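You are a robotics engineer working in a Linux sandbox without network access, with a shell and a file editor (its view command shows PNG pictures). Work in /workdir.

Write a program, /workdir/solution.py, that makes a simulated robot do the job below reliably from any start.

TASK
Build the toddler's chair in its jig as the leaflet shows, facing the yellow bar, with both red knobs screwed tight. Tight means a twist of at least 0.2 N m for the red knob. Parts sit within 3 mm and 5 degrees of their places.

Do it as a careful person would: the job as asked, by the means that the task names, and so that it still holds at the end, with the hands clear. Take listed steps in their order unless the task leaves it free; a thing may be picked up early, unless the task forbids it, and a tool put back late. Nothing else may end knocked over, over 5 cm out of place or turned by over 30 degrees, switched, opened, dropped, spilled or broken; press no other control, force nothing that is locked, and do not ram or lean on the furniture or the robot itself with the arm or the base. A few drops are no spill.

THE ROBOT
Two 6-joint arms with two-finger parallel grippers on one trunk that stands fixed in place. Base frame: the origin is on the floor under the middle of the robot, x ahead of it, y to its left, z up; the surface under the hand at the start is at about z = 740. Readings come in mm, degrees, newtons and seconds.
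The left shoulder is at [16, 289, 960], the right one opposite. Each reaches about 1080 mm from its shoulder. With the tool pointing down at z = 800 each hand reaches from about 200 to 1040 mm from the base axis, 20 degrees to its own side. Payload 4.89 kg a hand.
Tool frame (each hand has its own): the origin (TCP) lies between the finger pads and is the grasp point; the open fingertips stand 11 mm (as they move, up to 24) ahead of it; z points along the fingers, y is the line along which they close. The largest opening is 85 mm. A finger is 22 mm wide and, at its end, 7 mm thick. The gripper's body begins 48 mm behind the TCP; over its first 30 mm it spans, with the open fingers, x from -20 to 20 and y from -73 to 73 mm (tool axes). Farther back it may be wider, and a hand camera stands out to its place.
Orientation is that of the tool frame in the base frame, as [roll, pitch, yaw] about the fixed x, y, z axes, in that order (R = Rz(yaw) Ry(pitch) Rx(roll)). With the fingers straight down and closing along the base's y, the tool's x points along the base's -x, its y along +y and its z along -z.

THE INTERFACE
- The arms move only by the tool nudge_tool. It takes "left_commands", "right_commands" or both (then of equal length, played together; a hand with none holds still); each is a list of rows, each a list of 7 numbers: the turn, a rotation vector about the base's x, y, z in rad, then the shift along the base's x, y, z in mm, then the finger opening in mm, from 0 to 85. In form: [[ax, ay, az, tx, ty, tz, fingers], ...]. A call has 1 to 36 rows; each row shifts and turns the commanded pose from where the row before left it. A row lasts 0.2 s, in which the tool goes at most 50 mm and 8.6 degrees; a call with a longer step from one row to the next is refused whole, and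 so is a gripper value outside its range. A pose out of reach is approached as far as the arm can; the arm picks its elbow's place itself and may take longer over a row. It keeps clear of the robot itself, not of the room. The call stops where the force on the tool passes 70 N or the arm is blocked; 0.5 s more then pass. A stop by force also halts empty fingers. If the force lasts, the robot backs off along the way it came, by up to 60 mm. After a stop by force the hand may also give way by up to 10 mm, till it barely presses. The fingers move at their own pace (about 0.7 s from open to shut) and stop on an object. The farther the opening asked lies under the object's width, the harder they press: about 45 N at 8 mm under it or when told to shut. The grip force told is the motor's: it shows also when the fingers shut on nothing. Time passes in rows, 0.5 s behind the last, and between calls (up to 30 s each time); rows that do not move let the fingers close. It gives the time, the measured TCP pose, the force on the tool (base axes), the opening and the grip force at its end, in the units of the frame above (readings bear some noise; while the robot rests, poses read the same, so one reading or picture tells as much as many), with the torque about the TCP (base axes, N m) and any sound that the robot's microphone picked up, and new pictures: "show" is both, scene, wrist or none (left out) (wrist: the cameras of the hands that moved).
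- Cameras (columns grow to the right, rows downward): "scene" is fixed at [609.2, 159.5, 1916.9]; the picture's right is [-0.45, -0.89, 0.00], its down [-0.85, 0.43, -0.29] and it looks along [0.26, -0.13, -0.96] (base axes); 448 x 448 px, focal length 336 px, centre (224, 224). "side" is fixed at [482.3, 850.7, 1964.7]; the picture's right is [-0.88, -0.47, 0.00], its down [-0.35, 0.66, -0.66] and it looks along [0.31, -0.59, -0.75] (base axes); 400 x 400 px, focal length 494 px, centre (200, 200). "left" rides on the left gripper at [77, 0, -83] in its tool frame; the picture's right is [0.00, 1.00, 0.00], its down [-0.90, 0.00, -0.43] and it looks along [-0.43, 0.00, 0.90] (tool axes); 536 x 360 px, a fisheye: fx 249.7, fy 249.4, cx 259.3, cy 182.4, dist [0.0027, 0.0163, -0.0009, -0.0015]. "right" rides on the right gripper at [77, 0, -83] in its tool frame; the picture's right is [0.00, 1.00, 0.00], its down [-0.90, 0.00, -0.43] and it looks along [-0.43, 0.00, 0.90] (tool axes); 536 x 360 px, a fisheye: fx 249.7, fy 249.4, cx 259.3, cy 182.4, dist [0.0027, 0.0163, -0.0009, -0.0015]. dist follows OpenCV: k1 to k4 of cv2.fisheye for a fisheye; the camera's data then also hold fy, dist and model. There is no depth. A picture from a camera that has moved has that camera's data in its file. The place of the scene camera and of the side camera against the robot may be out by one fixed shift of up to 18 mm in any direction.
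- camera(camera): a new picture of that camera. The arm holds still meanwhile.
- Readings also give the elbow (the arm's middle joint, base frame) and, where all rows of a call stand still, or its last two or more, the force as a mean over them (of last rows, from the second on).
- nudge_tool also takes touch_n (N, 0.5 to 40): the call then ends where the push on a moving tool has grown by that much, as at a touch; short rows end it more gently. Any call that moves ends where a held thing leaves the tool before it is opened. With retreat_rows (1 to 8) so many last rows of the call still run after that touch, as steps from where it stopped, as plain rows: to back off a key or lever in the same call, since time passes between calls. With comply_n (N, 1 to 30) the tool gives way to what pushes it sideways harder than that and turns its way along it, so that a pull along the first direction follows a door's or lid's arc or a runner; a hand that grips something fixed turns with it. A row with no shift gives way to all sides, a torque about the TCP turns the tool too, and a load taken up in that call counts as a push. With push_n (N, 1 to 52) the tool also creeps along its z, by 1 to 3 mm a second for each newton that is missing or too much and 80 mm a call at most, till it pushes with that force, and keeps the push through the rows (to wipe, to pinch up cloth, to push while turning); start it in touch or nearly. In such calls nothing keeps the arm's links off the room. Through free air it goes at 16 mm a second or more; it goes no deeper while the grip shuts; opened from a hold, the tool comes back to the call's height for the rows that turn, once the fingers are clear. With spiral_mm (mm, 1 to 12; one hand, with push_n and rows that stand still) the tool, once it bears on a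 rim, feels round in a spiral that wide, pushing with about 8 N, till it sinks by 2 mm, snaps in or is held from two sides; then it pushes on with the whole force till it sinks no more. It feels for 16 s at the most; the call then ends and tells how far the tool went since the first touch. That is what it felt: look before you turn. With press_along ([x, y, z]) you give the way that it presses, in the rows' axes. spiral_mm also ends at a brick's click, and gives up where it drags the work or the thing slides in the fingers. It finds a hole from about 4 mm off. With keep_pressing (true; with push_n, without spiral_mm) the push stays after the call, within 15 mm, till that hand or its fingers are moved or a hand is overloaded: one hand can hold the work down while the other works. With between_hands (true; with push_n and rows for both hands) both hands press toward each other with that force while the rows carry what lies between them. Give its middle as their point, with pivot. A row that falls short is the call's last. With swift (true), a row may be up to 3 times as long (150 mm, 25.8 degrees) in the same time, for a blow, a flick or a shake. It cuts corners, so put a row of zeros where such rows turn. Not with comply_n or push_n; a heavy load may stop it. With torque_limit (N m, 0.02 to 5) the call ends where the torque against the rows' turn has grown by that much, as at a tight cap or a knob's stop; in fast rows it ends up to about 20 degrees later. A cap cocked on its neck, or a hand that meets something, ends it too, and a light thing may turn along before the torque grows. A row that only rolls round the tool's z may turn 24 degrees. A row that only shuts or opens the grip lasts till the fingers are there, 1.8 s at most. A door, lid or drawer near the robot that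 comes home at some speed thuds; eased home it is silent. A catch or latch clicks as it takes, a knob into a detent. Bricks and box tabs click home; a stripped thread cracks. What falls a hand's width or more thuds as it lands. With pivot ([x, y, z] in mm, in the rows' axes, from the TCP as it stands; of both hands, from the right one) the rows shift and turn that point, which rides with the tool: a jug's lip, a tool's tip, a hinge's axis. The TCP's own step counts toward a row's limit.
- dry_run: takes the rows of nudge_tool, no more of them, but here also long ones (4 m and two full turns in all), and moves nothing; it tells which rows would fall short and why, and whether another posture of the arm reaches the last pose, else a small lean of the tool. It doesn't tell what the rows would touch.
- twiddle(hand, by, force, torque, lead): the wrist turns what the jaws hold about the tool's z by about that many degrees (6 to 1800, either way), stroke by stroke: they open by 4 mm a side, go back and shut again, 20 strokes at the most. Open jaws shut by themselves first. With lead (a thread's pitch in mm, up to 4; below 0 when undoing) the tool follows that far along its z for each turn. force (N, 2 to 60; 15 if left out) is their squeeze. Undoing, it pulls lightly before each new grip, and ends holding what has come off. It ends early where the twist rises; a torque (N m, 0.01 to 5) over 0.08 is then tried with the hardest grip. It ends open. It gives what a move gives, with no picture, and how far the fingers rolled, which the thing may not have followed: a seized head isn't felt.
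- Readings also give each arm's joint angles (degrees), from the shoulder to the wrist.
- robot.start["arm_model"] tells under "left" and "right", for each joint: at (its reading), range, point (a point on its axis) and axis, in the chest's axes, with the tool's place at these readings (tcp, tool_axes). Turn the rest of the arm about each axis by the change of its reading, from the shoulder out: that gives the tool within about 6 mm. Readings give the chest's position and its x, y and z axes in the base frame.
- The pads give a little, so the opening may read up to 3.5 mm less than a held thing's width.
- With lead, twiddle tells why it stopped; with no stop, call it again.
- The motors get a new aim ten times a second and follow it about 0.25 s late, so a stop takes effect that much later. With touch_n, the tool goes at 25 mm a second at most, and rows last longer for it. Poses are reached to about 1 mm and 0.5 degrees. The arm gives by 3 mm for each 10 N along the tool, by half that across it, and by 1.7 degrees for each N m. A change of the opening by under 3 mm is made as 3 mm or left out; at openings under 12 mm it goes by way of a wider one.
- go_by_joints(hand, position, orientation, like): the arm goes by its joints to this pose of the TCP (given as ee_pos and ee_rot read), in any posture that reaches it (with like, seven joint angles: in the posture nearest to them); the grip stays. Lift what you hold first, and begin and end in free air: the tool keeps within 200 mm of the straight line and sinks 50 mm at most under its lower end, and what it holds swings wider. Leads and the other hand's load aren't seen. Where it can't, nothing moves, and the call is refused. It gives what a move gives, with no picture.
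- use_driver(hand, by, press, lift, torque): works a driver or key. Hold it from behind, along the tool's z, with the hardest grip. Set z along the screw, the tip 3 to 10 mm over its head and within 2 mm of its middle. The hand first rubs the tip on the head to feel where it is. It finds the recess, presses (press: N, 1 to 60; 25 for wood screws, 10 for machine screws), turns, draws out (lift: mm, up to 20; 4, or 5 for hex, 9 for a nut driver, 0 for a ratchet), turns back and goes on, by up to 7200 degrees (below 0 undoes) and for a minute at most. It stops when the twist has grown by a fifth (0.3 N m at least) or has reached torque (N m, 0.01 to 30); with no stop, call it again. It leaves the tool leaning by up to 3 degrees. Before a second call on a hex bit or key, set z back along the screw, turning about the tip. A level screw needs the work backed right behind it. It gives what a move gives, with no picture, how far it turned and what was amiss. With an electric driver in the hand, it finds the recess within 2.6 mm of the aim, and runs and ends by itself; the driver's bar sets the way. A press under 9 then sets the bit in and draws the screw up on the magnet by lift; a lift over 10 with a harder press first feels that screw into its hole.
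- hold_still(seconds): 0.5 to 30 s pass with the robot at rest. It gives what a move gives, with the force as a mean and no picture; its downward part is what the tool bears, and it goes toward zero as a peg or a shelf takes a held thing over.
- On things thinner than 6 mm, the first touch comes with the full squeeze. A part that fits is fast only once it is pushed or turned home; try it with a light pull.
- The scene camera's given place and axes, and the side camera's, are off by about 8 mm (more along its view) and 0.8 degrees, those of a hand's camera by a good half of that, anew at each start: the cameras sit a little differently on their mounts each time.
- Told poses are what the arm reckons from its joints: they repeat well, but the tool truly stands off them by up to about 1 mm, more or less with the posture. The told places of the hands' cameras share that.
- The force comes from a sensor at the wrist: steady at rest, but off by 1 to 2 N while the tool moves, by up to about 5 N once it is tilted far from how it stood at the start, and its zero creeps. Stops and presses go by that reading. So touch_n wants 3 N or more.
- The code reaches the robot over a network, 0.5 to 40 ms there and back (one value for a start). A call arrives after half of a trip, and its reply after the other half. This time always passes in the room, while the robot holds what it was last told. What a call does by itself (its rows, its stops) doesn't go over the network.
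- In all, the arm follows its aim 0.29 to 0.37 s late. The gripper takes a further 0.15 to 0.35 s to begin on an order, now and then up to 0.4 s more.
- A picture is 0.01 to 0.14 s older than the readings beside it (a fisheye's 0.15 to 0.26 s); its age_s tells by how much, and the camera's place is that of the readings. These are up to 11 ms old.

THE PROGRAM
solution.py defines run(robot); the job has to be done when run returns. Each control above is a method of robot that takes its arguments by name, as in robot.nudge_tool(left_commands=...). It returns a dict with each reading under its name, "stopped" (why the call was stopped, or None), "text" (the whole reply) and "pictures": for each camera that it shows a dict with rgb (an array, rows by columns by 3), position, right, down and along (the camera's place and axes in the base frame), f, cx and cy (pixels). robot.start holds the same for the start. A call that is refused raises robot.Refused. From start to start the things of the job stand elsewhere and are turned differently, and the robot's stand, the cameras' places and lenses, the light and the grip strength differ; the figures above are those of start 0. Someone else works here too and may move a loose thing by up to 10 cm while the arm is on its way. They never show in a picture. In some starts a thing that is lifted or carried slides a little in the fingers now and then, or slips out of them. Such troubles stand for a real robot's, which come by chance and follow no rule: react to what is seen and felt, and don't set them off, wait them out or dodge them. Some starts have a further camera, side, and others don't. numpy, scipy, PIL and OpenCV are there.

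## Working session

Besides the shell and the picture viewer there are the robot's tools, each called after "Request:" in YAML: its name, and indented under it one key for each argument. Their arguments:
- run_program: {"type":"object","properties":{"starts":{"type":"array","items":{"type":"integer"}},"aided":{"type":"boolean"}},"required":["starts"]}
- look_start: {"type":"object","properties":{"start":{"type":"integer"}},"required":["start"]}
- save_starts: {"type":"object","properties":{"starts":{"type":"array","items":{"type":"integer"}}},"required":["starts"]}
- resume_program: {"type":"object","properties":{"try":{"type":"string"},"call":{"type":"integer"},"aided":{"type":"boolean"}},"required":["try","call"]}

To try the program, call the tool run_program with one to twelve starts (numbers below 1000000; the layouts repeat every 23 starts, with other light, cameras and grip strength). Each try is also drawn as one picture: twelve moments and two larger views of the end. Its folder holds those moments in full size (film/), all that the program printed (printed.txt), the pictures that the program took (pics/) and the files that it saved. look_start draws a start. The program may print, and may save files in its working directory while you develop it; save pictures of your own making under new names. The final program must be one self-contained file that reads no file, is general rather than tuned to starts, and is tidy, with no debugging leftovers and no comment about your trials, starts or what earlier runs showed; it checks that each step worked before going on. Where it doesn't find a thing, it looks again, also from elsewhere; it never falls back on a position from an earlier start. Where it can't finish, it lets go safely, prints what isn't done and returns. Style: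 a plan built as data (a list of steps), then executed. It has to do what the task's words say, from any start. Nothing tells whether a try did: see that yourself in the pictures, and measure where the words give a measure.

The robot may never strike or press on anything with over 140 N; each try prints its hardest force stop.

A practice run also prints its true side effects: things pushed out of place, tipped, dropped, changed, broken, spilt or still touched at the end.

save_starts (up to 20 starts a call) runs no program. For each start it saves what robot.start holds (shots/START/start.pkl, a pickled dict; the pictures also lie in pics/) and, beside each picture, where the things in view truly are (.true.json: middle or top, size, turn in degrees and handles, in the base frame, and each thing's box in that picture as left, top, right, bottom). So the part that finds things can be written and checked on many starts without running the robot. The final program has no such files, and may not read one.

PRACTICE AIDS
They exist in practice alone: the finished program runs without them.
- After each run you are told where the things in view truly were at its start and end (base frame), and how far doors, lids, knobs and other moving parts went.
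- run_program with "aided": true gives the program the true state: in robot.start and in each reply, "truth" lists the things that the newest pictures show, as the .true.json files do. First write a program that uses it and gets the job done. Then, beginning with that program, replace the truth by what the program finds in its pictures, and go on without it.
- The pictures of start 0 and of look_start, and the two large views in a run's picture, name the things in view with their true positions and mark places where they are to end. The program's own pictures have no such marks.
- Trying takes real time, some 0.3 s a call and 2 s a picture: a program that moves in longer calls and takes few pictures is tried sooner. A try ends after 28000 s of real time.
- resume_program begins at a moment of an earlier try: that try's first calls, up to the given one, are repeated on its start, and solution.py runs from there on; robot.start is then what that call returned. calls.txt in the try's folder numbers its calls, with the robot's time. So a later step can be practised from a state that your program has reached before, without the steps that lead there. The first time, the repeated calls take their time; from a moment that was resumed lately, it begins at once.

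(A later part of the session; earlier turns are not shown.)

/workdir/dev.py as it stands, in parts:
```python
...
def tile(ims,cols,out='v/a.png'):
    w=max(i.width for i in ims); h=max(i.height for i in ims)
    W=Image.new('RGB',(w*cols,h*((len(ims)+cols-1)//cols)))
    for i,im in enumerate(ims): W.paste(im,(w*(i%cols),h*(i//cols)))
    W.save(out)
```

Request:
run_program:
  starts: [200,201,202,203,204,205,206,207,208,209,210,211]
  aided: false

```text
start 200: the program ran to its end; ended at 2171 s after 1047 calls; force stops 0; side effects: none; picture: runs/035_start200/film.png
truly, at the start (base frame, mm): turned chair leg middle [844.0, -118.0, 823.0], turned -90.0 degrees; turned chair leg middle [844.0, -184.0, 823.0], turned -90.0 degrees; turned chair leg middle [844.0, -250.0, 823.0], turned -90.0 degrees; turned chair leg middle [844.0, -316.0, 823.0], turned -90.0 degrees; bored side stretcher middle [624.0, -163.0, 748.0], turned -82.0 degrees; bored side stretcher middle [683.0, -411.0, 748.0], turned 81.0 degrees; notched cross stretcher middle [1037.0, 410.0, 748.0], turned -91.0 degrees; bored chair seat middle [790.0, 340.0, 770.0], turned -90.0 degrees; square back post middle [916.0, -118.0, 852.0], turned -90.0 degrees; square back post middle [916.0, -184.0, 852.0], turned -90.0 degrees; round back spindle middle [916.0, -255.0, 837.0], turned -90.0 degrees; round back spindle middle [916.0, -317.0, 837.0], turned -90.0 degrees; round back spindle middle [916.0, -379.0, 837.0], turned -90.0 degrees; thick top rail middle [1054.0, 63.0, 757.0], turned 39.0 degrees; red knob middle [873.0, -361.0, 774.0], turned -97.0 degrees; red knob middle [808.0, -382.0, 774.0], turned -87.0 degrees
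truly, at the end (base frame, mm): turned chair leg middle [870.0, 135.0, 821.0], turned -93.0 degrees; turned chair leg middle [870.0, -35.0, 821.0], turned -92.0 degrees; turned chair leg middle [730.0, -35.0, 821.0], turned -91.0 degrees; turned chair leg middle [730.0, 135.0, 821.0], turned -82.0 degrees; bored side stretcher middle [800.0, 135.0, 804.0], turned 0.0 degrees; bored side stretcher middle [800.0, -35.0, 804.0], turned 0.0 degrees; notched cross stretcher middle [800.0, 50.0, 804.0], turned -90.0 degrees; bored chair seat middle [810.0, 50.0, 888.0], turned -90.0 degrees; square back post middle [901.0, 146.0, 986.0], turned -92.0 degrees; square back post middle [901.0, -46.0, 986.0], turned -92.0 degrees; round back spindle middle [901.0, 2.0, 971.0], turned -76.0 degrees; round back spindle middle [901.0, 50.0, 971.0], turned -73.0 degrees; round back spindle middle [901.0, 98.0, 971.0], turned -89.0 degrees; thick top rail middle [901.0, 50.0, 1063.0], turned 90.0 degrees; red knob middle [901.0, -46.0, 1092.0], turned -123.0 degrees; red knob middle [901.0, 146.0, 1092.0], turned -112.0 degrees
lay out the bars: the part slipped out of the fingers
fit a rail: the rail is not where it was
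The chair is built.

start 201: the program ran to its end; ended at 1938 s after 900 calls; force stops 0; side effects: none; picture: runs/035_start201/film.png
truly, at the start (base frame, mm): turned chair leg middle [844.0, -68.0, 823.0], turned -90.0 degrees; turned chair leg middle [844.0, -134.0, 823.0], turned -90.0 degrees; turned chair leg middle [844.0, -200.0, 823.0], turned -90.0 degrees; turned chair leg middle [844.0, -266.0, 823.0], turned -90.0 degrees; bored side stretcher middle [782.0, -427.0, 748.0], turned -170.0 degrees; bored side stretcher middle [738.0, -149.0, 748.0], turned -90.0 degrees; notched cross stretcher middle [954.0, 358.0, 748.0], turned 89.0 degrees; bored chair seat middle [790.0, 390.0, 770.0], turned -90.0 degrees; square back post middle [916.0, -68.0, 852.0], turned -90.0 degrees; square back post middle [916.0, -134.0, 852.0], turned -90.0 degrees; round back spindle middle [916.0, -205.0, 837.0], turned -90.0 degrees; round back spindle middle [916.0, -267.0, 837.0], turned -90.0 degrees; round back spindle middle [916.0, -329.0, 837.0], turned -90.0 degrees; thick top rail middle [1048.0, 95.0, 757.0], turned 161.0 degrees; red knob middle [875.0, -315.0, 774.0], turned -90.0 degrees; red knob middle [829.0, -334.0, 774.0], turned -103.0 degrees
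truly, at the end (base frame, mm): turned chair leg middle [870.0, 185.0, 821.0], turned -90.0 degrees; turned chair leg middle [870.0, 15.0, 821.0], turned -92.0 degrees; turned chair leg middle [730.0, 185.0, 821.0], turned -99.0 degrees; turned chair leg middle [730.0, 15.0, 821.0], turned -90.0 degrees; bored side stretcher middle [800.0, 15.0, 804.0], turned 180.0 degrees; bored side stretcher middle [800.0, 185.0, 804.0], turned 0.0 degrees; notched cross stretcher middle [800.0, 100.0, 804.0], turned 90.0 degrees; bored chair seat middle [810.0, 100.0, 888.0], turned -90.0 degrees; square back post middle [901.0, 196.0, 986.0], turned -92.0 degrees; square back post middle [901.0, 4.0, 986.0], turned -92.0 degrees; round back spindle middle [901.0, 52.0, 971.0], turned -75.0 degrees; round back spindle middle [901.0, 100.0, 971.0], turned -70.0 degrees; round back spindle middle [901.0, 148.0, 971.0], turned -91.0 degrees; thick top rail middle [901.0, 100.0, 1063.0], turned 90.0 degrees; red knob middle [901.0, 4.0, 1092.0], turned -121.0 degrees; red knob middle [901.0, 196.0, 1092.0], turned -117.0 degrees
fit a side: the fingers met something on their way
The chair is built.

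start 202: the program ran to its end; ended at 1763 s after 821 calls; force stops 0; side effects: none; picture: runs/035_start202/film.png
truly, at the start (base frame, mm): turned chair leg middle [844.0, -118.0, 823.0], turned -90.0 degrees; turned chair leg middle [844.0, -184.0, 823.0], turned -90.0 degrees; turned chair leg middle [844.0, -250.0, 823.0], turned -90.0 degrees; turned chair leg middle [844.0, -316.0, 823.0], turned -90.0 degrees; bored side stretcher middle [663.0, -171.0, 748.0], turned 94.0 degrees; bored side stretcher middle [718.0, -461.0, 748.0], turned -12.0 degrees; notched cross stretcher middle [961.0, 336.0, 748.0], turned -77.0 degrees; bored chair seat middle [790.0, 340.0, 770.0], turned -90.0 degrees; square back post middle [916.0, -118.0, 852.0], turned -90.0 degrees; square back post middle [916.0, -184.0, 852.0], turned -90.0 degrees; round back spindle middle [916.0, -255.0, 837.0], turned -90.0 degrees; round back spindle middle [916.0, -317.0, 837.0], turned -90.0 degrees; round back spindle middle [916.0, -379.0, 837.0], turned -90.0 degrees; thick top rail middle [983.0, 46.0, 757.0], turned 75.0 degrees; red knob middle [877.0, -385.0, 774.0], turned -92.0 degrees; red knob middle [803.0, -370.0, 774.0], turned -86.0 degrees
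truly, at the end (base frame, mm): turned chair leg middle [870.0, 135.0, 821.0], turned -93.0 degrees; turned chair leg middle [870.0, -35.0, 821.0], turned -86.0 degrees; turned chair leg middle [730.0, -35.0, 821.0], turned -92.0 degrees; turned chair leg middle [730.0, 135.0, 821.0], turned -92.0 degrees; bored side stretcher middle [800.0, 135.0, 804.0], turned -180.0 degrees; bored side stretcher middle [800.0, -35.0, 804.0], turned 0.0 degrees; notched cross stretcher middle [800.0, 50.0, 804.0], turned -90.0 degrees; bored chair seat middle [810.0, 50.0, 888.0], turned -90.0 degrees; square back post middle [901.0, 146.0, 986.0], turned -92.0 degrees; square back post middle [901.0, -46.0, 986.0], turned -92.0 degrees; round back spindle middle [901.0, 2.0, 971.0], turned -75.0 degrees; round back spindle middle [901.0, 50.0, 971.0], turned -79.0 degrees; round back spindle middle [901.0, 98.0, 971.0], turned -90.0 degrees; thick top rail middle [901.0, 50.0, 1063.0], turned 90.0 degrees; red knob middle [901.0, -46.0, 1092.0], turned -133.0 degrees; red knob middle [901.0, 146.0, 1092.0], turned -114.0 degrees
The chair is built.

start 203: the program ran to its end; ended at 1994 s after 963 calls; force stops 0; side effects: none; picture: runs/035_start203/film.png
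truly, at the start (base frame, mm): turned chair leg middle [844.0, -18.0, 823.0], turned -90.0 degrees; turned chair leg middle [844.0, -84.0, 823.0], turned -90.0 degrees; turned chair leg middle [844.0, -150.0, 823.0], turned -90.0 degrees; turned chair leg middle [844.0, -216.0, 823.0], turned -90.0 degrees; bored side stretcher middle [776.0, -378.0, 748.0], turned -2.0 degrees; bored side stretcher middle [667.0, -92.0, 748.0], turned -66.0 degrees; notched cross stretcher middle [952.0, 447.0, 748.0], turned 84.0 degrees; bored chair seat middle [790.0, 440.0, 770.0], turned -90.0 degrees; square back post middle [916.0, -18.0, 852.0], turned -90.0 degrees; square back post middle [916.0, -84.0, 852.0], turned -90.0 degrees; round back spindle middle [916.0, -155.0, 837.0], turned -90.0 degrees; round back spindle middle [916.0, -217.0, 837.0], turned -90.0 degrees; round back spindle middle [916.0, -279.0, 837.0], turned -90.0 degrees; thick top rail middle [1073.0, 147.0, 757.0], turned -69.0 degrees; red knob middle [866.0, -278.0, 774.0], turned -83.0 degrees; red knob middle [800.0, -282.0, 774.0], turned -101.0 degrees
truly, at the end (base frame, mm): turned chair leg middle [870.0, 235.0, 821.0], turned -91.0 degrees; turned chair leg middle [870.0, 65.0, 821.0], turned -91.0 degrees; turned chair leg middle [730.0, 235.0, 821.0], turned -89.0 degrees; turned chair leg middle [730.0, 65.0, 821.0], turned -81.0 degrees; bored side stretcher middle [800.0, 65.0, 804.0], turned 0.0 degrees; bored side stretcher middle [800.0, 235.0, 804.0], turned 0.0 degrees; notched cross stretcher middle [800.0, 150.0, 804.0], turned 90.0 degrees; bored chair seat middle [810.0, 150.0, 888.0], turned -90.0 degrees; square back post middle [901.0, 54.0, 986.0], turned -92.0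 degrees; square back post middle [901.0, 246.0, 986.0], turned -92.0 degrees; round back spindle middle [901.0, 102.0, 971.0], turned -75.0 degrees; round back spindle middle [901.0, 150.0, 971.0], turned -76.0 degrees; round back spindle middle [901.0, 198.0, 971.0], turned -91.0 degrees; thick top rail middle [901.0, 150.0, 1063.0], turned -90.0 degrees; red knob middle [901.0, 54.0, 1092.0], turned -114.0 degrees; red knob middle [901.0, 246.0, 1092.0], turned -131.0 degrees
lay out the bars: the fingers met something on their way
The chair is built.

start 204: the program ran to its end; ended at 2006 s after 943 calls; force stops 0; side effects: none; picture: runs/035_start204/film.png
truly, at the start (base frame, mm): turned chair leg middle [844.0, -118.0, 823.0], turned -90.0 degrees; turned chair leg middle [844.0, -184.0, 823.0], turned -90.0 degrees; turned chair leg middle [844.0, -250.0, 823.0], turned -90.0 degrees; turned chair leg middle [844.0, -316.0, 823.0], turned -90.0 degrees; bored side stretcher middle [674.0, -219.0, 748.0], turned -65.0 degrees; bored side stretcher middle [648.0, 78.0, 748.0], turned 67.0 degrees; notched cross stretcher middle [1039.0, 349.0, 748.0], turned -90.0 degrees; bored chair seat middle [790.0, 340.0, 770.0], turned -90.0 degrees; square back post middle [916.0, -118.0, 852.0], turned -90.0 degrees; square back post middle [916.0, -184.0, 852.0], turned -90.0 degrees; round back spindle middle [916.0, -255.0, 837.0], turned -90.0 degrees; round back spindle middle [916.0, -317.0, 837.0], turned -90.0 degrees; round back spindle middle [916.0, -379.0, 837.0], turned -90.0 degrees; thick top rail middle [963.0, 353.0, 757.0], turned -97.0 degrees; red knob middle [869.0, -386.0, 774.0], turned -81.0 degrees; red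 knob middle [805.0, -390.0, 774.0], turned -64.0 degrees
truly, at the end (base frame, mm): turned chair leg middle [870.0, 135.0, 821.0], turned -92.0 degrees; turned chair leg middle [870.0, -35.0, 821.0], turned -82.0 degrees; turned chair leg middle [730.0, -35.0, 821.0], turned -92.0 degrees; turned chair leg middle [730.0, 135.0, 821.0], turned -89.0 degrees; bored side stretcher middle [800.0, 135.0, 804.0], turned 0.0 degrees; bored side stretcher middle [800.0, -35.0, 804.0], turned 0.0 degrees; notched cross stretcher middle [800.0, 50.0, 804.0], turned -90.0 degrees; bored chair seat middle [810.0, 50.0, 888.0], turned -90.0 degrees; square back post middle [901.0, 146.0, 986.0], turned -92.0 degrees; square back post middle [901.0, -46.0, 986.0], turned -92.0 degrees; round back spindle middle [901.0, 2.0, 971.0], turned -73.0 degrees; round back spindle middle [901.0, 50.0, 971.0], turned -75.0 degrees; round back spindle middle [901.0, 98.0, 971.0], turned -90.0 degrees; thick top rail middle [901.0, 50.0, 1063.0], turned -90.0 degrees; red knob middle [901.0, -46.0, 1092.0], turned -116.0 degrees; red knob middle [901.0, 146.0, 1092.0], turned -74.0 degrees
fit a seat: the part slipped out of the fingers
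The chair is built.

start 205: the program ran to its end; ended at 5082 s after 1688 calls; force stops 3, the hardest at 93 N; side effects: chair seat on the floor; chair post1 on the floor; chair stick2 on the floor; chair stick3 on the floor; picture: runs/035_start205/film.png
truly, at the start (base frame, mm): turned chair leg middle [844.0, -118.0, 823.0], turned -90.0 degrees; turned chair leg middle [844.0, -184.0, 823.0], turned -90.0 degrees; turned chair leg middle [844.0, -250.0, 823.0], turned -90.0 degrees; turned chair leg middle [844.0, -316.0, 823.0], turned -90.0 degrees; bored side stretcher middle [703.0, -173.0, 748.0], turned -24.0 degrees; bored side stretcher middle [674.0, -356.0, 748.0], turned 59.0 degrees; notched cross stretcher middle [1035.0, 350.0, 748.0], turned -90.0 degrees; bored chair seat middle [790.0, 340.0, 770.0], turned -90.0 degrees; square back post middle [916.0, -118.0, 852.0], turned -90.0 degrees; square back post middle [916.0, -184.0, 852.0], turned -90.0 degrees; round back spindle middle [916.0, -255.0, 837.0], turned -90.0 degrees; round back spindle middle [916.0, -317.0, 837.0], turned -90.0 degrees; round back spindle middle [916.0, -379.0, 837.0], turned -90.0 degrees; thick top rail middle [994.0, 307.0, 757.0], turned -89.0 degrees; red knob middle [829.0, -385.0, 774.0], turned -101.0 degrees; red knob middle [784.0, -382.0, 774.0], turned -90.0 degrees
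truly, at the end (base frame, mm): turned chair leg middle [870.0, 135.0, 821.0], turned -101.0 degrees; turned chair leg middle [870.0, -35.0, 821.0], turned -101.0 degrees; turned chair leg middle [730.0, -35.0, 821.0], turned -79.0 degrees; turned chair leg middle [730.0, 135.0, 821.0], turned -101.0 degrees; bored side stretcher middle [801.0, 135.0, 804.0], turned 0.0 degrees; bored side stretcher middle [799.0, -35.0, 804.0], turned 0.0 degrees; notched cross stretcher middle [800.0, 50.0, 804.0], turned -90.0 degrees; bored chair seat middle [253.0, 243.0, 40.0], turned -131.0 degrees; square back post middle [1078.0, 386.0, 11.0], turned -121.0 degrees; square back post middle [667.0, -211.0, 751.0], turned 90.0 degrees; round back spindle middle [159.0, 118.0, 55.0], turned 73.0 degrees; round back spindle middle [101.0, 253.0, 9.0], turned 69.0 degrees; round back spindle middle [299.0, 323.0, 9.0], turned 98.0 degrees; thick top rail middle [-189.0, 120.0, 63.0], turned -169.0 degrees; red knob middle [829.0, -385.0, 774.0], turned -101.0 degrees; red knob middle [784.0, -382.0, 774.0], turned -90.0 degrees
fit a rail: the rail does not stay over its place
clear the hands: stopped in row 9 (left hand): the force on the tool passed its limit at 91 N (the readings are from after the stop); the commanded pose is now the measured one
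clear the hands: stopped in row 10 (left hand): the force on the tool passed its limit at 70 N (the readings are from after the stop); the commanded pose is now the measured one
clear the hands: the part slipped out of the fingers
clear the jig: the rail is not where it was
fit a post: the post is not where it was
fit a post: the post is not where it was
fit a post: stopped in row 10 (right hand): the force on the tool passed its limit at 93 N (the readings are from after the stop); the commanded pose is now the measured one
clear the hands: the part slipped out of the fingers
fit a post: the part slipped out of the fingers
clear the jig: the fingers met something on their way
clear the jig: the arm fell short
clear the jig: the rail is not where it was
clear the jig: the part slipped out of the fingers
look over the table: something was heard to fall
fit a seat: no seat can be had
fit a seat: no seat can be had
fit a seat: no seat can be had
fit a seat: no seat can be had
fit a seat: no seat can be had
fit a seat: no seat can be had
Not done: fitting a seat, fitting a spindle, fitting a spindle, fitting a spindle, fitting a post, fitting a post, fitting a rail, fitting a knob, fitting a knob, tightening a knob, tightening a knob

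start 206: the program ran to its end; ended at 1977 s after 887 calls; force stops 0; side effects: none; picture: runs/035_start206/film.png
truly, at the start (base frame, mm): turned chair leg middle [844.0, -18.0, 823.0], turned -90.0 degrees; turned chair leg middle [844.0, -84.0, 823.0], turned -90.0 degrees; turned chair leg middle [844.0, -150.0, 823.0], turned -90.0 degrees; turned chair leg middle [844.0, -216.0, 823.0], turned -90.0 degrees; bored side stretcher middle [727.0, -149.0, 748.0], turned 133.0 degrees; bored side stretcher middle [1020.0, 123.0, 748.0], turned -176.0 degrees; notched cross stretcher middle [804.0, 321.0, 748.0], turned 169.0 degrees; bored chair seat middle [790.0, 440.0, 770.0], turned -90.0 degrees; square back post middle [916.0, -18.0, 852.0], turned -90.0 degrees; square back post middle [916.0, -84.0, 852.0], turned -90.0 degrees; round back spindle middle [916.0, -155.0, 837.0], turned -90.0 degrees; round back spindle middle [916.0, -217.0, 837.0], turned -90.0 degrees; round back spindle middle [916.0, -279.0, 837.0], turned -90.0 degrees; thick top rail middle [978.0, 453.0, 757.0], turned -73.0 degrees; red knob middle [876.0, -272.0, 774.0], turned -89.0 degrees; red knob middle [818.0, -285.0, 774.0], turned -86.0 degrees
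truly, at the end (base frame, mm): turned chair leg middle [870.0, 235.0, 821.0], turned -91.0 degrees; turned chair leg middle [870.0, 65.0, 821.0], turned -93.0 degrees; turned chair leg middle [730.0, 235.0, 821.0], turned -83.0 degrees; turned chair leg middle [730.0, 65.0, 821.0], turned -92.0 degrees; bored side stretcher middle [800.0, 235.0, 804.0], turned -180.0 degrees; bored side stretcher middle [800.0, 65.0, 804.0], turned 180.0 degrees; notched cross stretcher middle [800.0, 150.0, 804.0], turned 90.0 degrees; bored chair seat middle [810.0, 150.0, 888.0], turned -90.0 degrees; square back post middle [901.0, 54.0, 986.0], turned -92.0 degrees; square back post middle [901.0, 246.0, 986.0], turned -92.0 degrees; round back spindle middle [901.0, 102.0, 971.0], turned -71.0 degrees; round back spindle middle [901.0, 150.0, 971.0], turned -78.0 degrees; round back spindle middle [901.0, 198.0, 971.0], turned -90.0 degrees; thick top rail middle [901.0, 150.0, 1063.0], turned -90.0 degrees; red knob middle [901.0, 54.0, 1092.0], turned -127.0 degrees; red knob middle [901.0, 246.0, 1092.0], turned -117.0 degrees
fit a side: the fingers met something on their way
The chair is built.

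start 207: the program ran to its end; ended at 2475 s after 1148 calls; force stops 0; side effects: none; picture: runs/035_start207/film.png
truly, at the start (base frame, mm): turned chair leg middle [844.0, -168.0, 823.0], turned -90.0 degrees; turned chair leg middle [844.0, -234.0, 823.0], turned -90.0 degrees; turned chair leg middle [844.0, -300.0, 823.0], turned -90.0 degrees; turned chair leg middle [844.0, -366.0, 823.0], turned -90.0 degrees; bored side stretcher middle [659.0, -227.0, 748.0], turned -60.0 degrees; bored side stretcher middle [662.0, -388.0, 748.0], turned -20.0 degrees; notched cross stretcher middle [1027.0, 189.0, 748.0], turned -75.0 degrees; bored chair seat middle [790.0, 290.0, 770.0], turned -90.0 degrees; square back post middle [916.0, -168.0, 852.0], turned -90.0 degrees; square back post middle [916.0, -234.0, 852.0], turned -90.0 degrees; round back spindle middle [916.0, -305.0, 837.0], turned -90.0 degrees; round back spindle middle [916.0, -367.0, 837.0], turned -90.0 degrees; round back spindle middle [916.0, -429.0, 837.0], turned -90.0 degrees; thick top rail middle [944.0, 200.0, 757.0], turned -83.0 degrees; red knob middle [828.0, -443.0, 774.0], turned -89.0 degrees; red knob middle [784.0, -432.0, 774.0], turned -90.0 degrees
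truly, at the end (base frame, mm): turned chair leg middle [870.0, 85.0, 821.0], turned -94.0 degrees; turned chair leg middle [730.0, -85.0, 821.0], turned -94.0 degrees; turned chair leg middle [870.0, -85.0, 821.0], turned -99.0 degrees; turned chair leg middle [730.0, 85.0, 821.0], turned -82.0 degrees; bored side stretcher middle [800.0, 85.0, 804.0], turned 0.0 degrees; bored side stretcher middle [800.0, -85.0, 804.0], turned 0.0 degrees; notched cross stretcher middle [800.0, 0.0, 804.0], turned -90.0 degrees; bored chair seat middle [810.0, 0.0, 888.0], turned -90.0 degrees; square back post middle [901.0, 96.0, 986.0], turned -92.0 degrees; square back post middle [901.0, -96.0, 986.0], turned -92.0 degrees; round back spindle middle [901.0, -48.0, 971.0], turned -71.0 degrees; round back spindle middle [901.0, 0.0, 971.0], turned -75.0 degrees; round back spindle middle [901.0, 48.0, 971.0], turned -90.0 degrees; thick top rail middle [901.0, 0.0, 1063.0], turned -90.0 degrees; red knob middle [901.0, -96.0, 1092.0], turned -120.0 degrees; red knob middle [901.0, 96.0, 1092.0], turned -117.0 degrees
fit a leg: the part slipped out of the fingers
fit a seat: the part slipped out of the fingers
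fit a seat: the seat is not where it was
fit a seat: the part slipped out of the fingers
fit a seat: the seat is not where it was
The chair is built.

start 208: the program ran to its end; ended at 1812 s after 807 calls; force stops 0; side effects: none; picture: runs/035_start208/film.png
truly, at the start (base frame, mm): turned chair leg middle [844.0, -168.0, 823.0], turned -90.0 degrees; turned chair leg middle [844.0, -234.0, 823.0], turned -90.0 degrees; turned chair leg middle [844.0, -300.0, 823.0], turned -90.0 degrees; turned chair leg middle [844.0, -366.0, 823.0], turned -90.0 degrees; bored side stretcher middle [676.0, -239.0, 748.0], turned -94.0 degrees; bored side stretcher middle [774.0, -240.0, 748.0], turned -84.0 degrees; notched cross stretcher middle [1032.0, 314.0, 748.0], turned -91.0 degrees; bored chair seat middle [790.0, 290.0, 770.0], turned -90.0 degrees; square back post middle [916.0, -168.0, 852.0], turned -90.0 degrees; square back post middle [916.0, -234.0, 852.0], turned -90.0 degrees; round back spindle middle [916.0, -305.0, 837.0], turned -90.0 degrees; round back spindle middle [916.0, -367.0, 837.0], turned -90.0 degrees; round back spindle middle [916.0, -429.0, 837.0], turned -90.0 degrees; thick top rail middle [961.0, 232.0, 757.0], turned -102.0 degrees; red knob middle [868.0, -431.0, 774.0], turned -68.0 degrees; red knob middle [820.0, -418.0, 774.0], turned -90.0 degrees
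truly, at the end (base frame, mm): turned chair leg middle [870.0, 85.0, 821.0], turned -84.0 degrees; turned chair leg middle [730.0, -85.0, 821.0], turned -93.0 degrees; turned chair leg middle [730.0, 85.0, 821.0], turned -91.0 degrees; turned chair leg middle [870.0, -85.0, 821.0], turned -82.0 degrees; bored side stretcher middle [800.0, 85.0, 804.0], turned 0.0 degrees; bored side stretcher middle [800.0, -85.0, 804.0], turned 0.0 degrees; notched cross stretcher middle [800.0, 0.0, 804.0], turned -90.0 degrees; bored chair seat middle [810.0, 0.0, 888.0], turned -90.0 degrees; square back post middle [901.0, -96.0, 987.0], turned -92.0 degrees; square back post middle [901.0, 96.0, 986.0], turned -92.0 degrees; round back spindle middle [901.0, -48.0, 971.0], turned -75.0 degrees; round back spindle middle [901.0, 0.0, 971.0], turned -75.0 degrees; round back spindle middle [901.0, 48.0, 971.0], turned -90.0 degrees; thick top rail middle [901.0, 0.0, 1063.0], turned -90.0 degrees; red knob middle [901.0, -96.0, 1093.0], turned -92.0 degrees; red knob middle [901.0, 96.0, 1092.0], turned -129.0 degrees
The chair is built.

start 209: the program ran to its end; ended at 1774 s after 834 calls; force stops 0; side effects: none; picture: runs/035_start209/film.png
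truly, at the start (base frame, mm): turned chair leg middle [844.0, -68.0, 823.0], turned -90.0 degrees; turned chair leg middle [844.0, -134.0, 823.0], turned -90.0 degrees; turned chair leg middle [844.0, -200.0, 823.0], turned -90.0 degrees; turned chair leg middle [844.0, -266.0, 823.0], turned -90.0 degrees; bored side stretcher middle [655.0, -133.0, 748.0], turned 88.0 degrees; bored side stretcher middle [724.0, -185.0, 748.0], turned -92.0 degrees; notched cross stretcher middle [1051.0, 385.0, 748.0], turned -87.0 degrees; bored chair seat middle [790.0, 390.0, 770.0], turned -90.0 degrees; square back post middle [916.0, -68.0, 852.0], turned -90.0 degrees; square back post middle [916.0, -134.0, 852.0], turned -90.0 degrees; round back spindle middle [916.0, -205.0, 837.0], turned -90.0 degrees; round back spindle middle [916.0, -267.0, 837.0], turned -90.0 degrees; round back spindle middle [916.0, -329.0, 837.0], turned -90.0 degrees; thick top rail middle [958.0, 414.0, 757.0], turned -79.0 degrees; red knob middle [860.0, -311.0, 774.0], turned -89.0 degrees; red knob middle [809.0, -333.0, 774.0], turned -94.0 degrees
truly, at the end (base frame, mm): turned chair leg middle [870.0, 185.0, 821.0], turned -94.0 degrees; turned chair leg middle [870.0, 15.0, 821.0], turned -81.0 degrees; turned chair leg middle [730.0, 185.0, 821.0], turned -91.0 degrees; turned chair leg middle [730.0, 15.0, 821.0], turned -95.0 degrees; bored side stretcher middle [800.0, 185.0, 804.0], turned 0.0 degrees; bored side stretcher middle [800.0, 15.0, 804.0], turned -180.0 degrees; notched cross stretcher middle [800.0, 100.0, 804.0], turned -90.0 degrees; bored chair seat middle [810.0, 100.0, 888.0], turned -90.0 degrees; square back post middle [901.0, 196.0, 986.0],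 turned -92.0 degrees; square back post middle [901.0, 4.0, 986.0], turned -92.0 degrees; round back spindle middle [901.0, 52.0, 971.0], turned -75.0 degrees; round back spindle middle [901.0, 100.0, 971.0], turned -76.0 degrees; round back spindle middle [901.0, 148.0, 971.0], turned -92.0 degrees; thick top rail middle [901.0, 100.0, 1063.0], turned -90.0 degrees; red knob middle [901.0, 196.0, 1092.0], turned -117.0 degrees; red knob middle [901.0, 4.0, 1092.0], turned -127.0 degrees
The chair is built.

start 210: the program ran to its end; ended at 2051 s after 935 calls; force stops 0; side effects: none; picture: runs/035_start210/film.png
truly, at the start (base frame, mm): turned chair leg middle [844.0, -118.0, 823.0], turned -90.0 degrees; turned chair leg middle [844.0, -184.0, 823.0], turned -90.0 degrees; turned chair leg middle [844.0, -250.0, 823.0], turned -90.0 degrees; turned chair leg middle [844.0, -316.0, 823.0], turned -90.0 degrees; bored side stretcher middle [645.0, -287.0, 748.0], turned 105.0 degrees; bored side stretcher middle [727.0, -233.0, 748.0], turned -88.0 degrees; notched cross stretcher middle [1040.0, 367.0, 748.0], turned -93.0 degrees; bored chair seat middle [790.0, 340.0, 770.0], turned -90.0 degrees; square back post middle [916.0, -118.0, 852.0], turned -90.0 degrees; square back post middle [916.0, -184.0, 852.0], turned -90.0 degrees; round back spindle middle [916.0, -255.0, 837.0], turned -90.0 degrees; round back spindle middle [916.0, -317.0, 837.0], turned -90.0 degrees; round back spindle middle [916.0, -379.0, 837.0], turned -90.0 degrees; thick top rail middle [948.0, 297.0, 757.0], turned -99.0 degrees; red knob middle [844.0, -382.0, 774.0], turned -90.0 degrees; red knob middle [784.0, -382.0, 774.0], turned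 -90.0 degrees
truly, at the end (base frame, mm): turned chair leg middle [870.0, 135.0, 821.0], turned -89.0 degrees; turned chair leg middle [870.0, -35.0, 821.0], turned -82.0 degrees; turned chair leg middle [730.0, -35.0, 821.0], turned -94.0 degrees; turned chair leg middle [730.0, 135.0, 821.0], turned -91.0 degrees; bored side stretcher middle [800.0, 135.0, 804.0], turned -180.0 degrees; bored side stretcher middle [800.0, -35.0, 804.0], turned 0.0 degrees; notched cross stretcher middle [800.0, 50.0, 804.0], turned -90.0 degrees; bored chair seat middle [810.0, 50.0, 888.0], turned -90.0 degrees; square back post middle [901.0, 146.0, 986.0], turned -92.0 degrees; square back post middle [901.0, -46.0, 986.0], turned -92.0 degrees; round back spindle middle [901.0, 2.0, 971.0], turned -75.0 degrees; round back spindle middle [901.0, 50.0, 971.0], turned -75.0 degrees; round back spindle middle [901.0, 98.0, 971.0], turned -91.0 degrees; thick top rail middle [901.0, 50.0, 1063.0], turned -90.0 degrees; red knob middle [901.0, 146.0, 1092.0], turned -120.0 degrees; red knob middle [901.0, -46.0, 1092.0], turned -129.0 degrees
fit a cross: the fingers met something on their way
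The chair is built.

start 211: the program ran to its end; ended at 1940 s after 925 calls; force stops 0; side effects: none; picture: runs/035_start211/film.png
truly, at the start (base frame, mm): turned chair leg middle [844.0, -118.0, 823.0], turned -90.0 degrees; turned chair leg middle [844.0, -184.0, 823.0], turned -90.0 degrees; turned chair leg middle [844.0, -250.0, 823.0], turned -90.0 degrees; turned chair leg middle [844.0, -316.0, 823.0], turned -90.0 degrees; bored side stretcher middle [646.0, 61.0, 748.0], turned 93.0 degrees; bored side stretcher middle [696.0, -213.0, 748.0], turned -61.0 degrees; notched cross stretcher middle [1031.0, 398.0, 748.0], turned 98.0 degrees; bored chair seat middle [790.0, 340.0, 770.0], turned -90.0 degrees; square back post middle [916.0, -118.0, 852.0], turned -90.0 degrees; square back post middle [916.0, -184.0, 852.0], turned -90.0 degrees; round back spindle middle [916.0, -255.0, 837.0], turned -90.0 degrees; round back spindle middle [916.0, -317.0, 837.0], turned -90.0 degrees; round back spindle middle [916.0, -379.0, 837.0], turned -90.0 degrees; thick top rail middle [1046.0, 18.0, 757.0], turned 173.0 degrees; red knob middle [865.0, -364.0, 774.0], turned -91.0 degrees; red knob middle [807.0, -390.0, 774.0], turned -79.0 degrees
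truly, at the end (base frame, mm): turned chair leg middle [870.0, 135.0, 821.0], turned -95.0 degrees; turned chair leg middle [870.0, -35.0, 821.0], turned -98.0 degrees; turned chair leg middle [730.0, -35.0, 821.0], turned -100.0 degrees; turned chair leg middle [730.0, 135.0, 821.0], turned -93.0 degrees; bored side stretcher middle [800.0, -35.0, 804.0], turned 0.0 degrees; bored side stretcher middle [800.0, 135.0, 804.0], turned 0.0 degrees; notched cross stretcher middle [800.0, 50.0, 804.0], turned 90.0 degrees; bored chair seat middle [810.0, 50.0, 888.0], turned -90.0 degrees; square back post middle [901.0, 146.0, 986.0], turned -92.0 degrees; square back post middle [901.0, -46.0, 986.0], turned -92.0 degrees; round back spindle middle [901.0, 2.0, 971.0], turned -75.0 degrees; round back spindle middle [901.0, 50.0, 971.0], turned -76.0 degrees; round back spindle middle [901.0, 98.0, 971.0], turned -99.0 degrees; thick top rail middle [901.0, 50.0, 1063.0], turned 90.0 degrees; red knob middle [901.0, 146.0, 1092.0], turned -117.0 degrees; red knob middle [901.0, -46.0, 1092.0], turned -107.0 degrees
The chair is built.
```

```bash
cd /workdir && cp -r src src_035 && cp solution.py solution_035.txt && ls runs/035_start205 runs/035_start205/film && ls runs/035_start205/pics | wc -l && ls runs/035_start205/pics | sed -n '200,206p'; wc -l runs/035_start205/calls.txt
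```

```text
runs/035_start205:
calls.txt
film
film.png
pics
printed.txt
solution.py

runs/035_start205/film:
00_0s.png
01_108s.png
02_258s.png
03_414s.png
04_808s.png
05_1263s.png
06_1735s.png
07_2406s.png
08_3316s.png
09_3879s.png
10_4546s.png
11_5082s.png
1266
1176_left.png
1178_left.json
1178_left.png
117_right.json
117_right.png
1181_left.json
1181_left.png
1688 runs/035_start205/calls.txt
```

View /workdir/runs/035_start205/film.png

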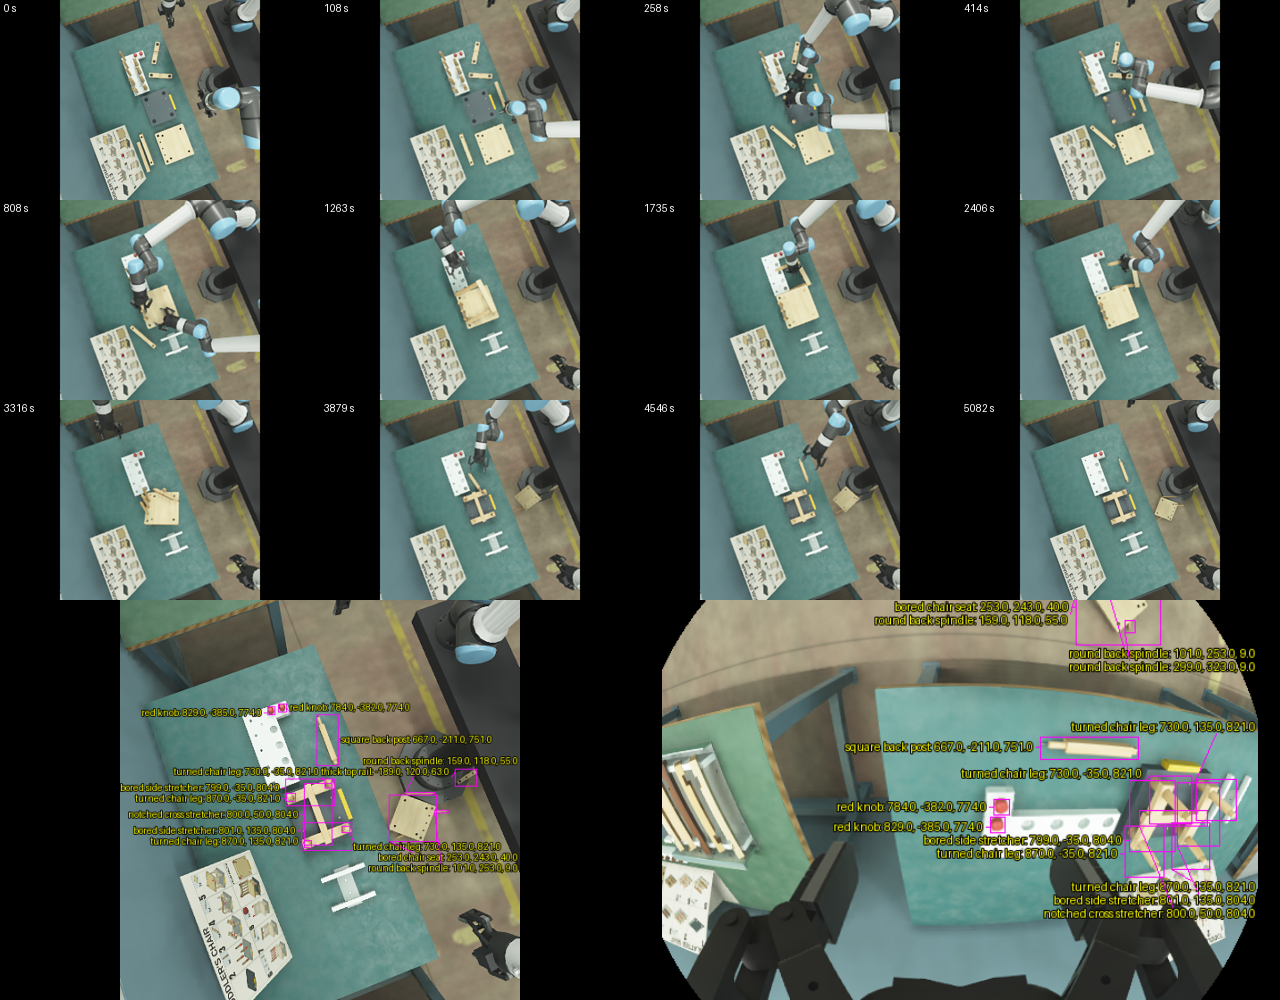

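```bash
cd /workdir && grep -n hold_still runs/035_start205/calls.txt | head -6; sed -n '505,575p' runs/035_start205/calls.txt | awk '{printf "%s:%s%s ", $1, $2, substr($4,1,1)}'; cat dev.py | head -30; ls runs/035_start205/pics | grep json | sort -n | awk -F_ '$1>490 && $1<600' | tr '\n' ' '
```

```text
1:1 3.6 s hold_still
464:464 1137.6 s hold_still
467:467 1157.3 s hold_still
469:469 1169.2 s hold_still
471:471 1181.4 s hold_still
581:581 1538.5 s hold_still
505:1285.8n 506:1285.8c 507:1294.3n 508:1301.5n 509:1301.6c 510:1308.6n 511:1312.9n 512:1312.9c 513:1317.7n 514:1322.5n 515:1322.6c 516:1329.9n 517:1329.9c 518:1334.8n 519:1334.8c 520:1340.0n 521:1351.4n 522:1351.5c 523:1358.4n 524:1358.5c 525:1363.0n 526:1363.0c 527:1368.1n 528:1375.3n 529:1375.4c 530:1379.1n 531:1379.1c 532:1382.2n 533:1382.3c 534:1384.6n 535:1384.6c 536:1387.7n 537:1387.8c 538:1392.3n 539:1394.8n 540:1394.8c 541:1398.5n 542:1398.5c 543:1401.9n 544:1401.9c 545:1404.6n 546:1404.7c 547:1407.8n 548:1407.8c 549:1412.1n 550:1446.6n 551:1446.6c 552:1453.2n 553:1453.2c 554:1459.8n 555:1461.4n 556:1461.5c 557:1466.0n 558:1470.5n 559:1476.0n 560:1476.0c 561:1479.8n 562:1479.8c 563:1485.5n 564:1485.6c 565:1490.3n 566:1496.9n 567:1501.8n 568:1501.8c 569:1507.7n 570:1507.7c 571:1510.4n 572:1513.2n 573:1515.3n 574:1517.4n 575:1522.8n import numpy as np, pickle, cv2, json
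from PIL import Image, ImageDraw
def load(path):
    r=pickle.load(open(path,'rb'))
    return list(r['pictures'].values())[0] if 'pictures' in r else r
def proj(p,X,C=None,R=None):
    C=np.array(p['position']) if C is None else C
    R=np.array([p['right'],p['down'],p['along']]) if R is None else R
    q=(X-C)@R.T
    if 'dist' in p:
        r=np.hypot(q[...,0],q[...,1])+1e-9; th=np.arctan2(r,q[...,2]); k=p['dist']; t2=th*th
        d=th*(1+t2*(k[0]+t2*(k[1]+t2*(k[2]+t2*k[3]))))/r
        return np.stack([p['f']*d*q[...,0]+p['cx'],p['fy']*d*q[...,1]+p['cy']],-1)
    return np.stack([p['f']*q[...,0]/q[...,2]+p['cx'],p['f']*q[...,1]/q[...,2]+p['cy']],-1)
def ortho(p,o,u,v,ur,vr,sc,grid=10,**k):
    # plane o+a*u+b*v ; a to the right, b up
    a=np.arange(ur[0],ur[1],1/sc); b=np.arange(vr[1],vr[0],-1/sc)
    X=np.array(o)+a[None,:,None]*np.array(u)+b[:,None,None]*np.array(v)
    uv=proj(p,X,**k).astype(np.float32)
    im=Image.fromarray(cv2.remap(p['rgb'],uv[...,0],uv[...,1],cv2.INTER_CUBIC)); d=ImageDraw.Draw(im,'RGBA')
    if grid:
        for t in range(int(np.ceil(ur[0]/grid))*grid,int(ur[1]),grid):
            d.line([((t-ur[0])*sc,0),((t-ur[0])*sc,im.height)],fill=(255,0,255,70)); 
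            if t%(2*grid)==0: d.text(((t-ur[0])*sc,0),str(t),fill=(255,0,0))
        for t in range(int(np.ceil(vr[0]/grid))*grid,int(vr[1]),grid):
            d.line([(0,(vr[1]-t)*sc),(im.width,(vr[1]-t)*sc)],fill=(255,0,255,70)); 
            if t%(2*grid)==0: d.text((0,(vr[1]-t)*sc),str(t),fill=(255,0,0))
    return im
def tile(ims,cols,out='v/a.png'):
    w=max(i.width for i in ims); h=max(i.height for i in ims)
491_right.json 492_left.json 493_right.json 499_left.json 500_right.json 501_left.json 502_right.json 505_left.json 506_right.json 508_left.json 509_right.json 511_left.json 512_right.json 526_left.json 528_left.json 530_left.json 533_left.json 535_left.json 538_right.json 540_right.json 542_right.json 544_right.json 546_right.json 550_right.json 552_right.json 554_right.json 558_right.json 561_right.json 564_right.json 567_right.json 570_right.json 572_right.json 575_right.json 577_right.json 579_right.json 582_left.json 584_left.json 586_left.json 588_left.json 590_left.json 593_right.json 595_right.json 598_right.json 
```

```bash
cd /workdir && sed -n '425,472p' runs/035_start205/calls.txt | awk '{printf "%s:%s%s ", $1, $2, substr($4,1,1)}'; cat runs/035_start205/pics/491_right.json | head -c 600; cat > t/tp.py <<'EOF'
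import sys,glob
from PIL import Image,ImageDraw
from dev import tile
run,a,b=sys.argv[1],int(sys.argv[2]),int(sys.argv[3]); sc=float(sys.argv[4]) if len(sys.argv)>4 else 0.75
fs=sorted((int(f.split('/')[-1].split('_')[0]),f) for f in glob.glob(f'runs/{run}/pics/*.png'))
ims=[]
for n,f in fs:
    if a<=n<=b:
        im=Image.open(f).convert('RGB').rotate(180); im=im.resize((int(im.width*sc),int(im.height*sc))); ImageDraw.Draw(im).text((3,3),f.split('/')[-1],fill=(255,0,255)); ims.append(im)
tile(ims,int(1620//ims[0].width))
EOF
./py t/tp.py 035_start205 478 512
```

```text
425:1036.9n 426:1044.7n 427:1044.8c 428:1044.8c 429:1049.5n 430:1049.5c 431:1049.6c 432:1054.0n 433:1054.0c 434:1054.1c 435:1058.5n 436:1059.9n 437:1066.7n 438:1074.6n 439:1076.2n 440:1084.1n 441:1084.1c 442:1084.2c 443:1087.7c 444:1087.8c 445:1092.5n 446:1094.3n 447:1102.2n 448:1103.9n 449:1111.8n 450:1111.8c 451:1111.9c 452:1115.2c 453:1115.2c 454:1119.9n 455:1119.9c 456:1120.0c 457:1124.5n 458:1124.5c 459:1124.6c 460:1129.4n 461:1129.4c 462:1129.5c 463:1134.0n 464:1137.6h 465:1144.5n 466:1153.7n 467:1157.3h 468:1165.7n 469:1169.2h 470:1177.9n 471:1181.4h 472:1186.7n {"position": [861.7, -130.2, 1139.1], "right": [-0.1308, -0.2248, -0.9655], "down": [-0.9894, 0.0908, 0.1129], "along": [0.0623, 0.9702, -0.2343], "f": 249.7, "cx": 259.3, "cy": 182.4, "fy": 249.4, "dist": [0.0027, 0.0163, -0.0009, -0.0015], "model": "fisheye", "age_s": 0.236}
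```

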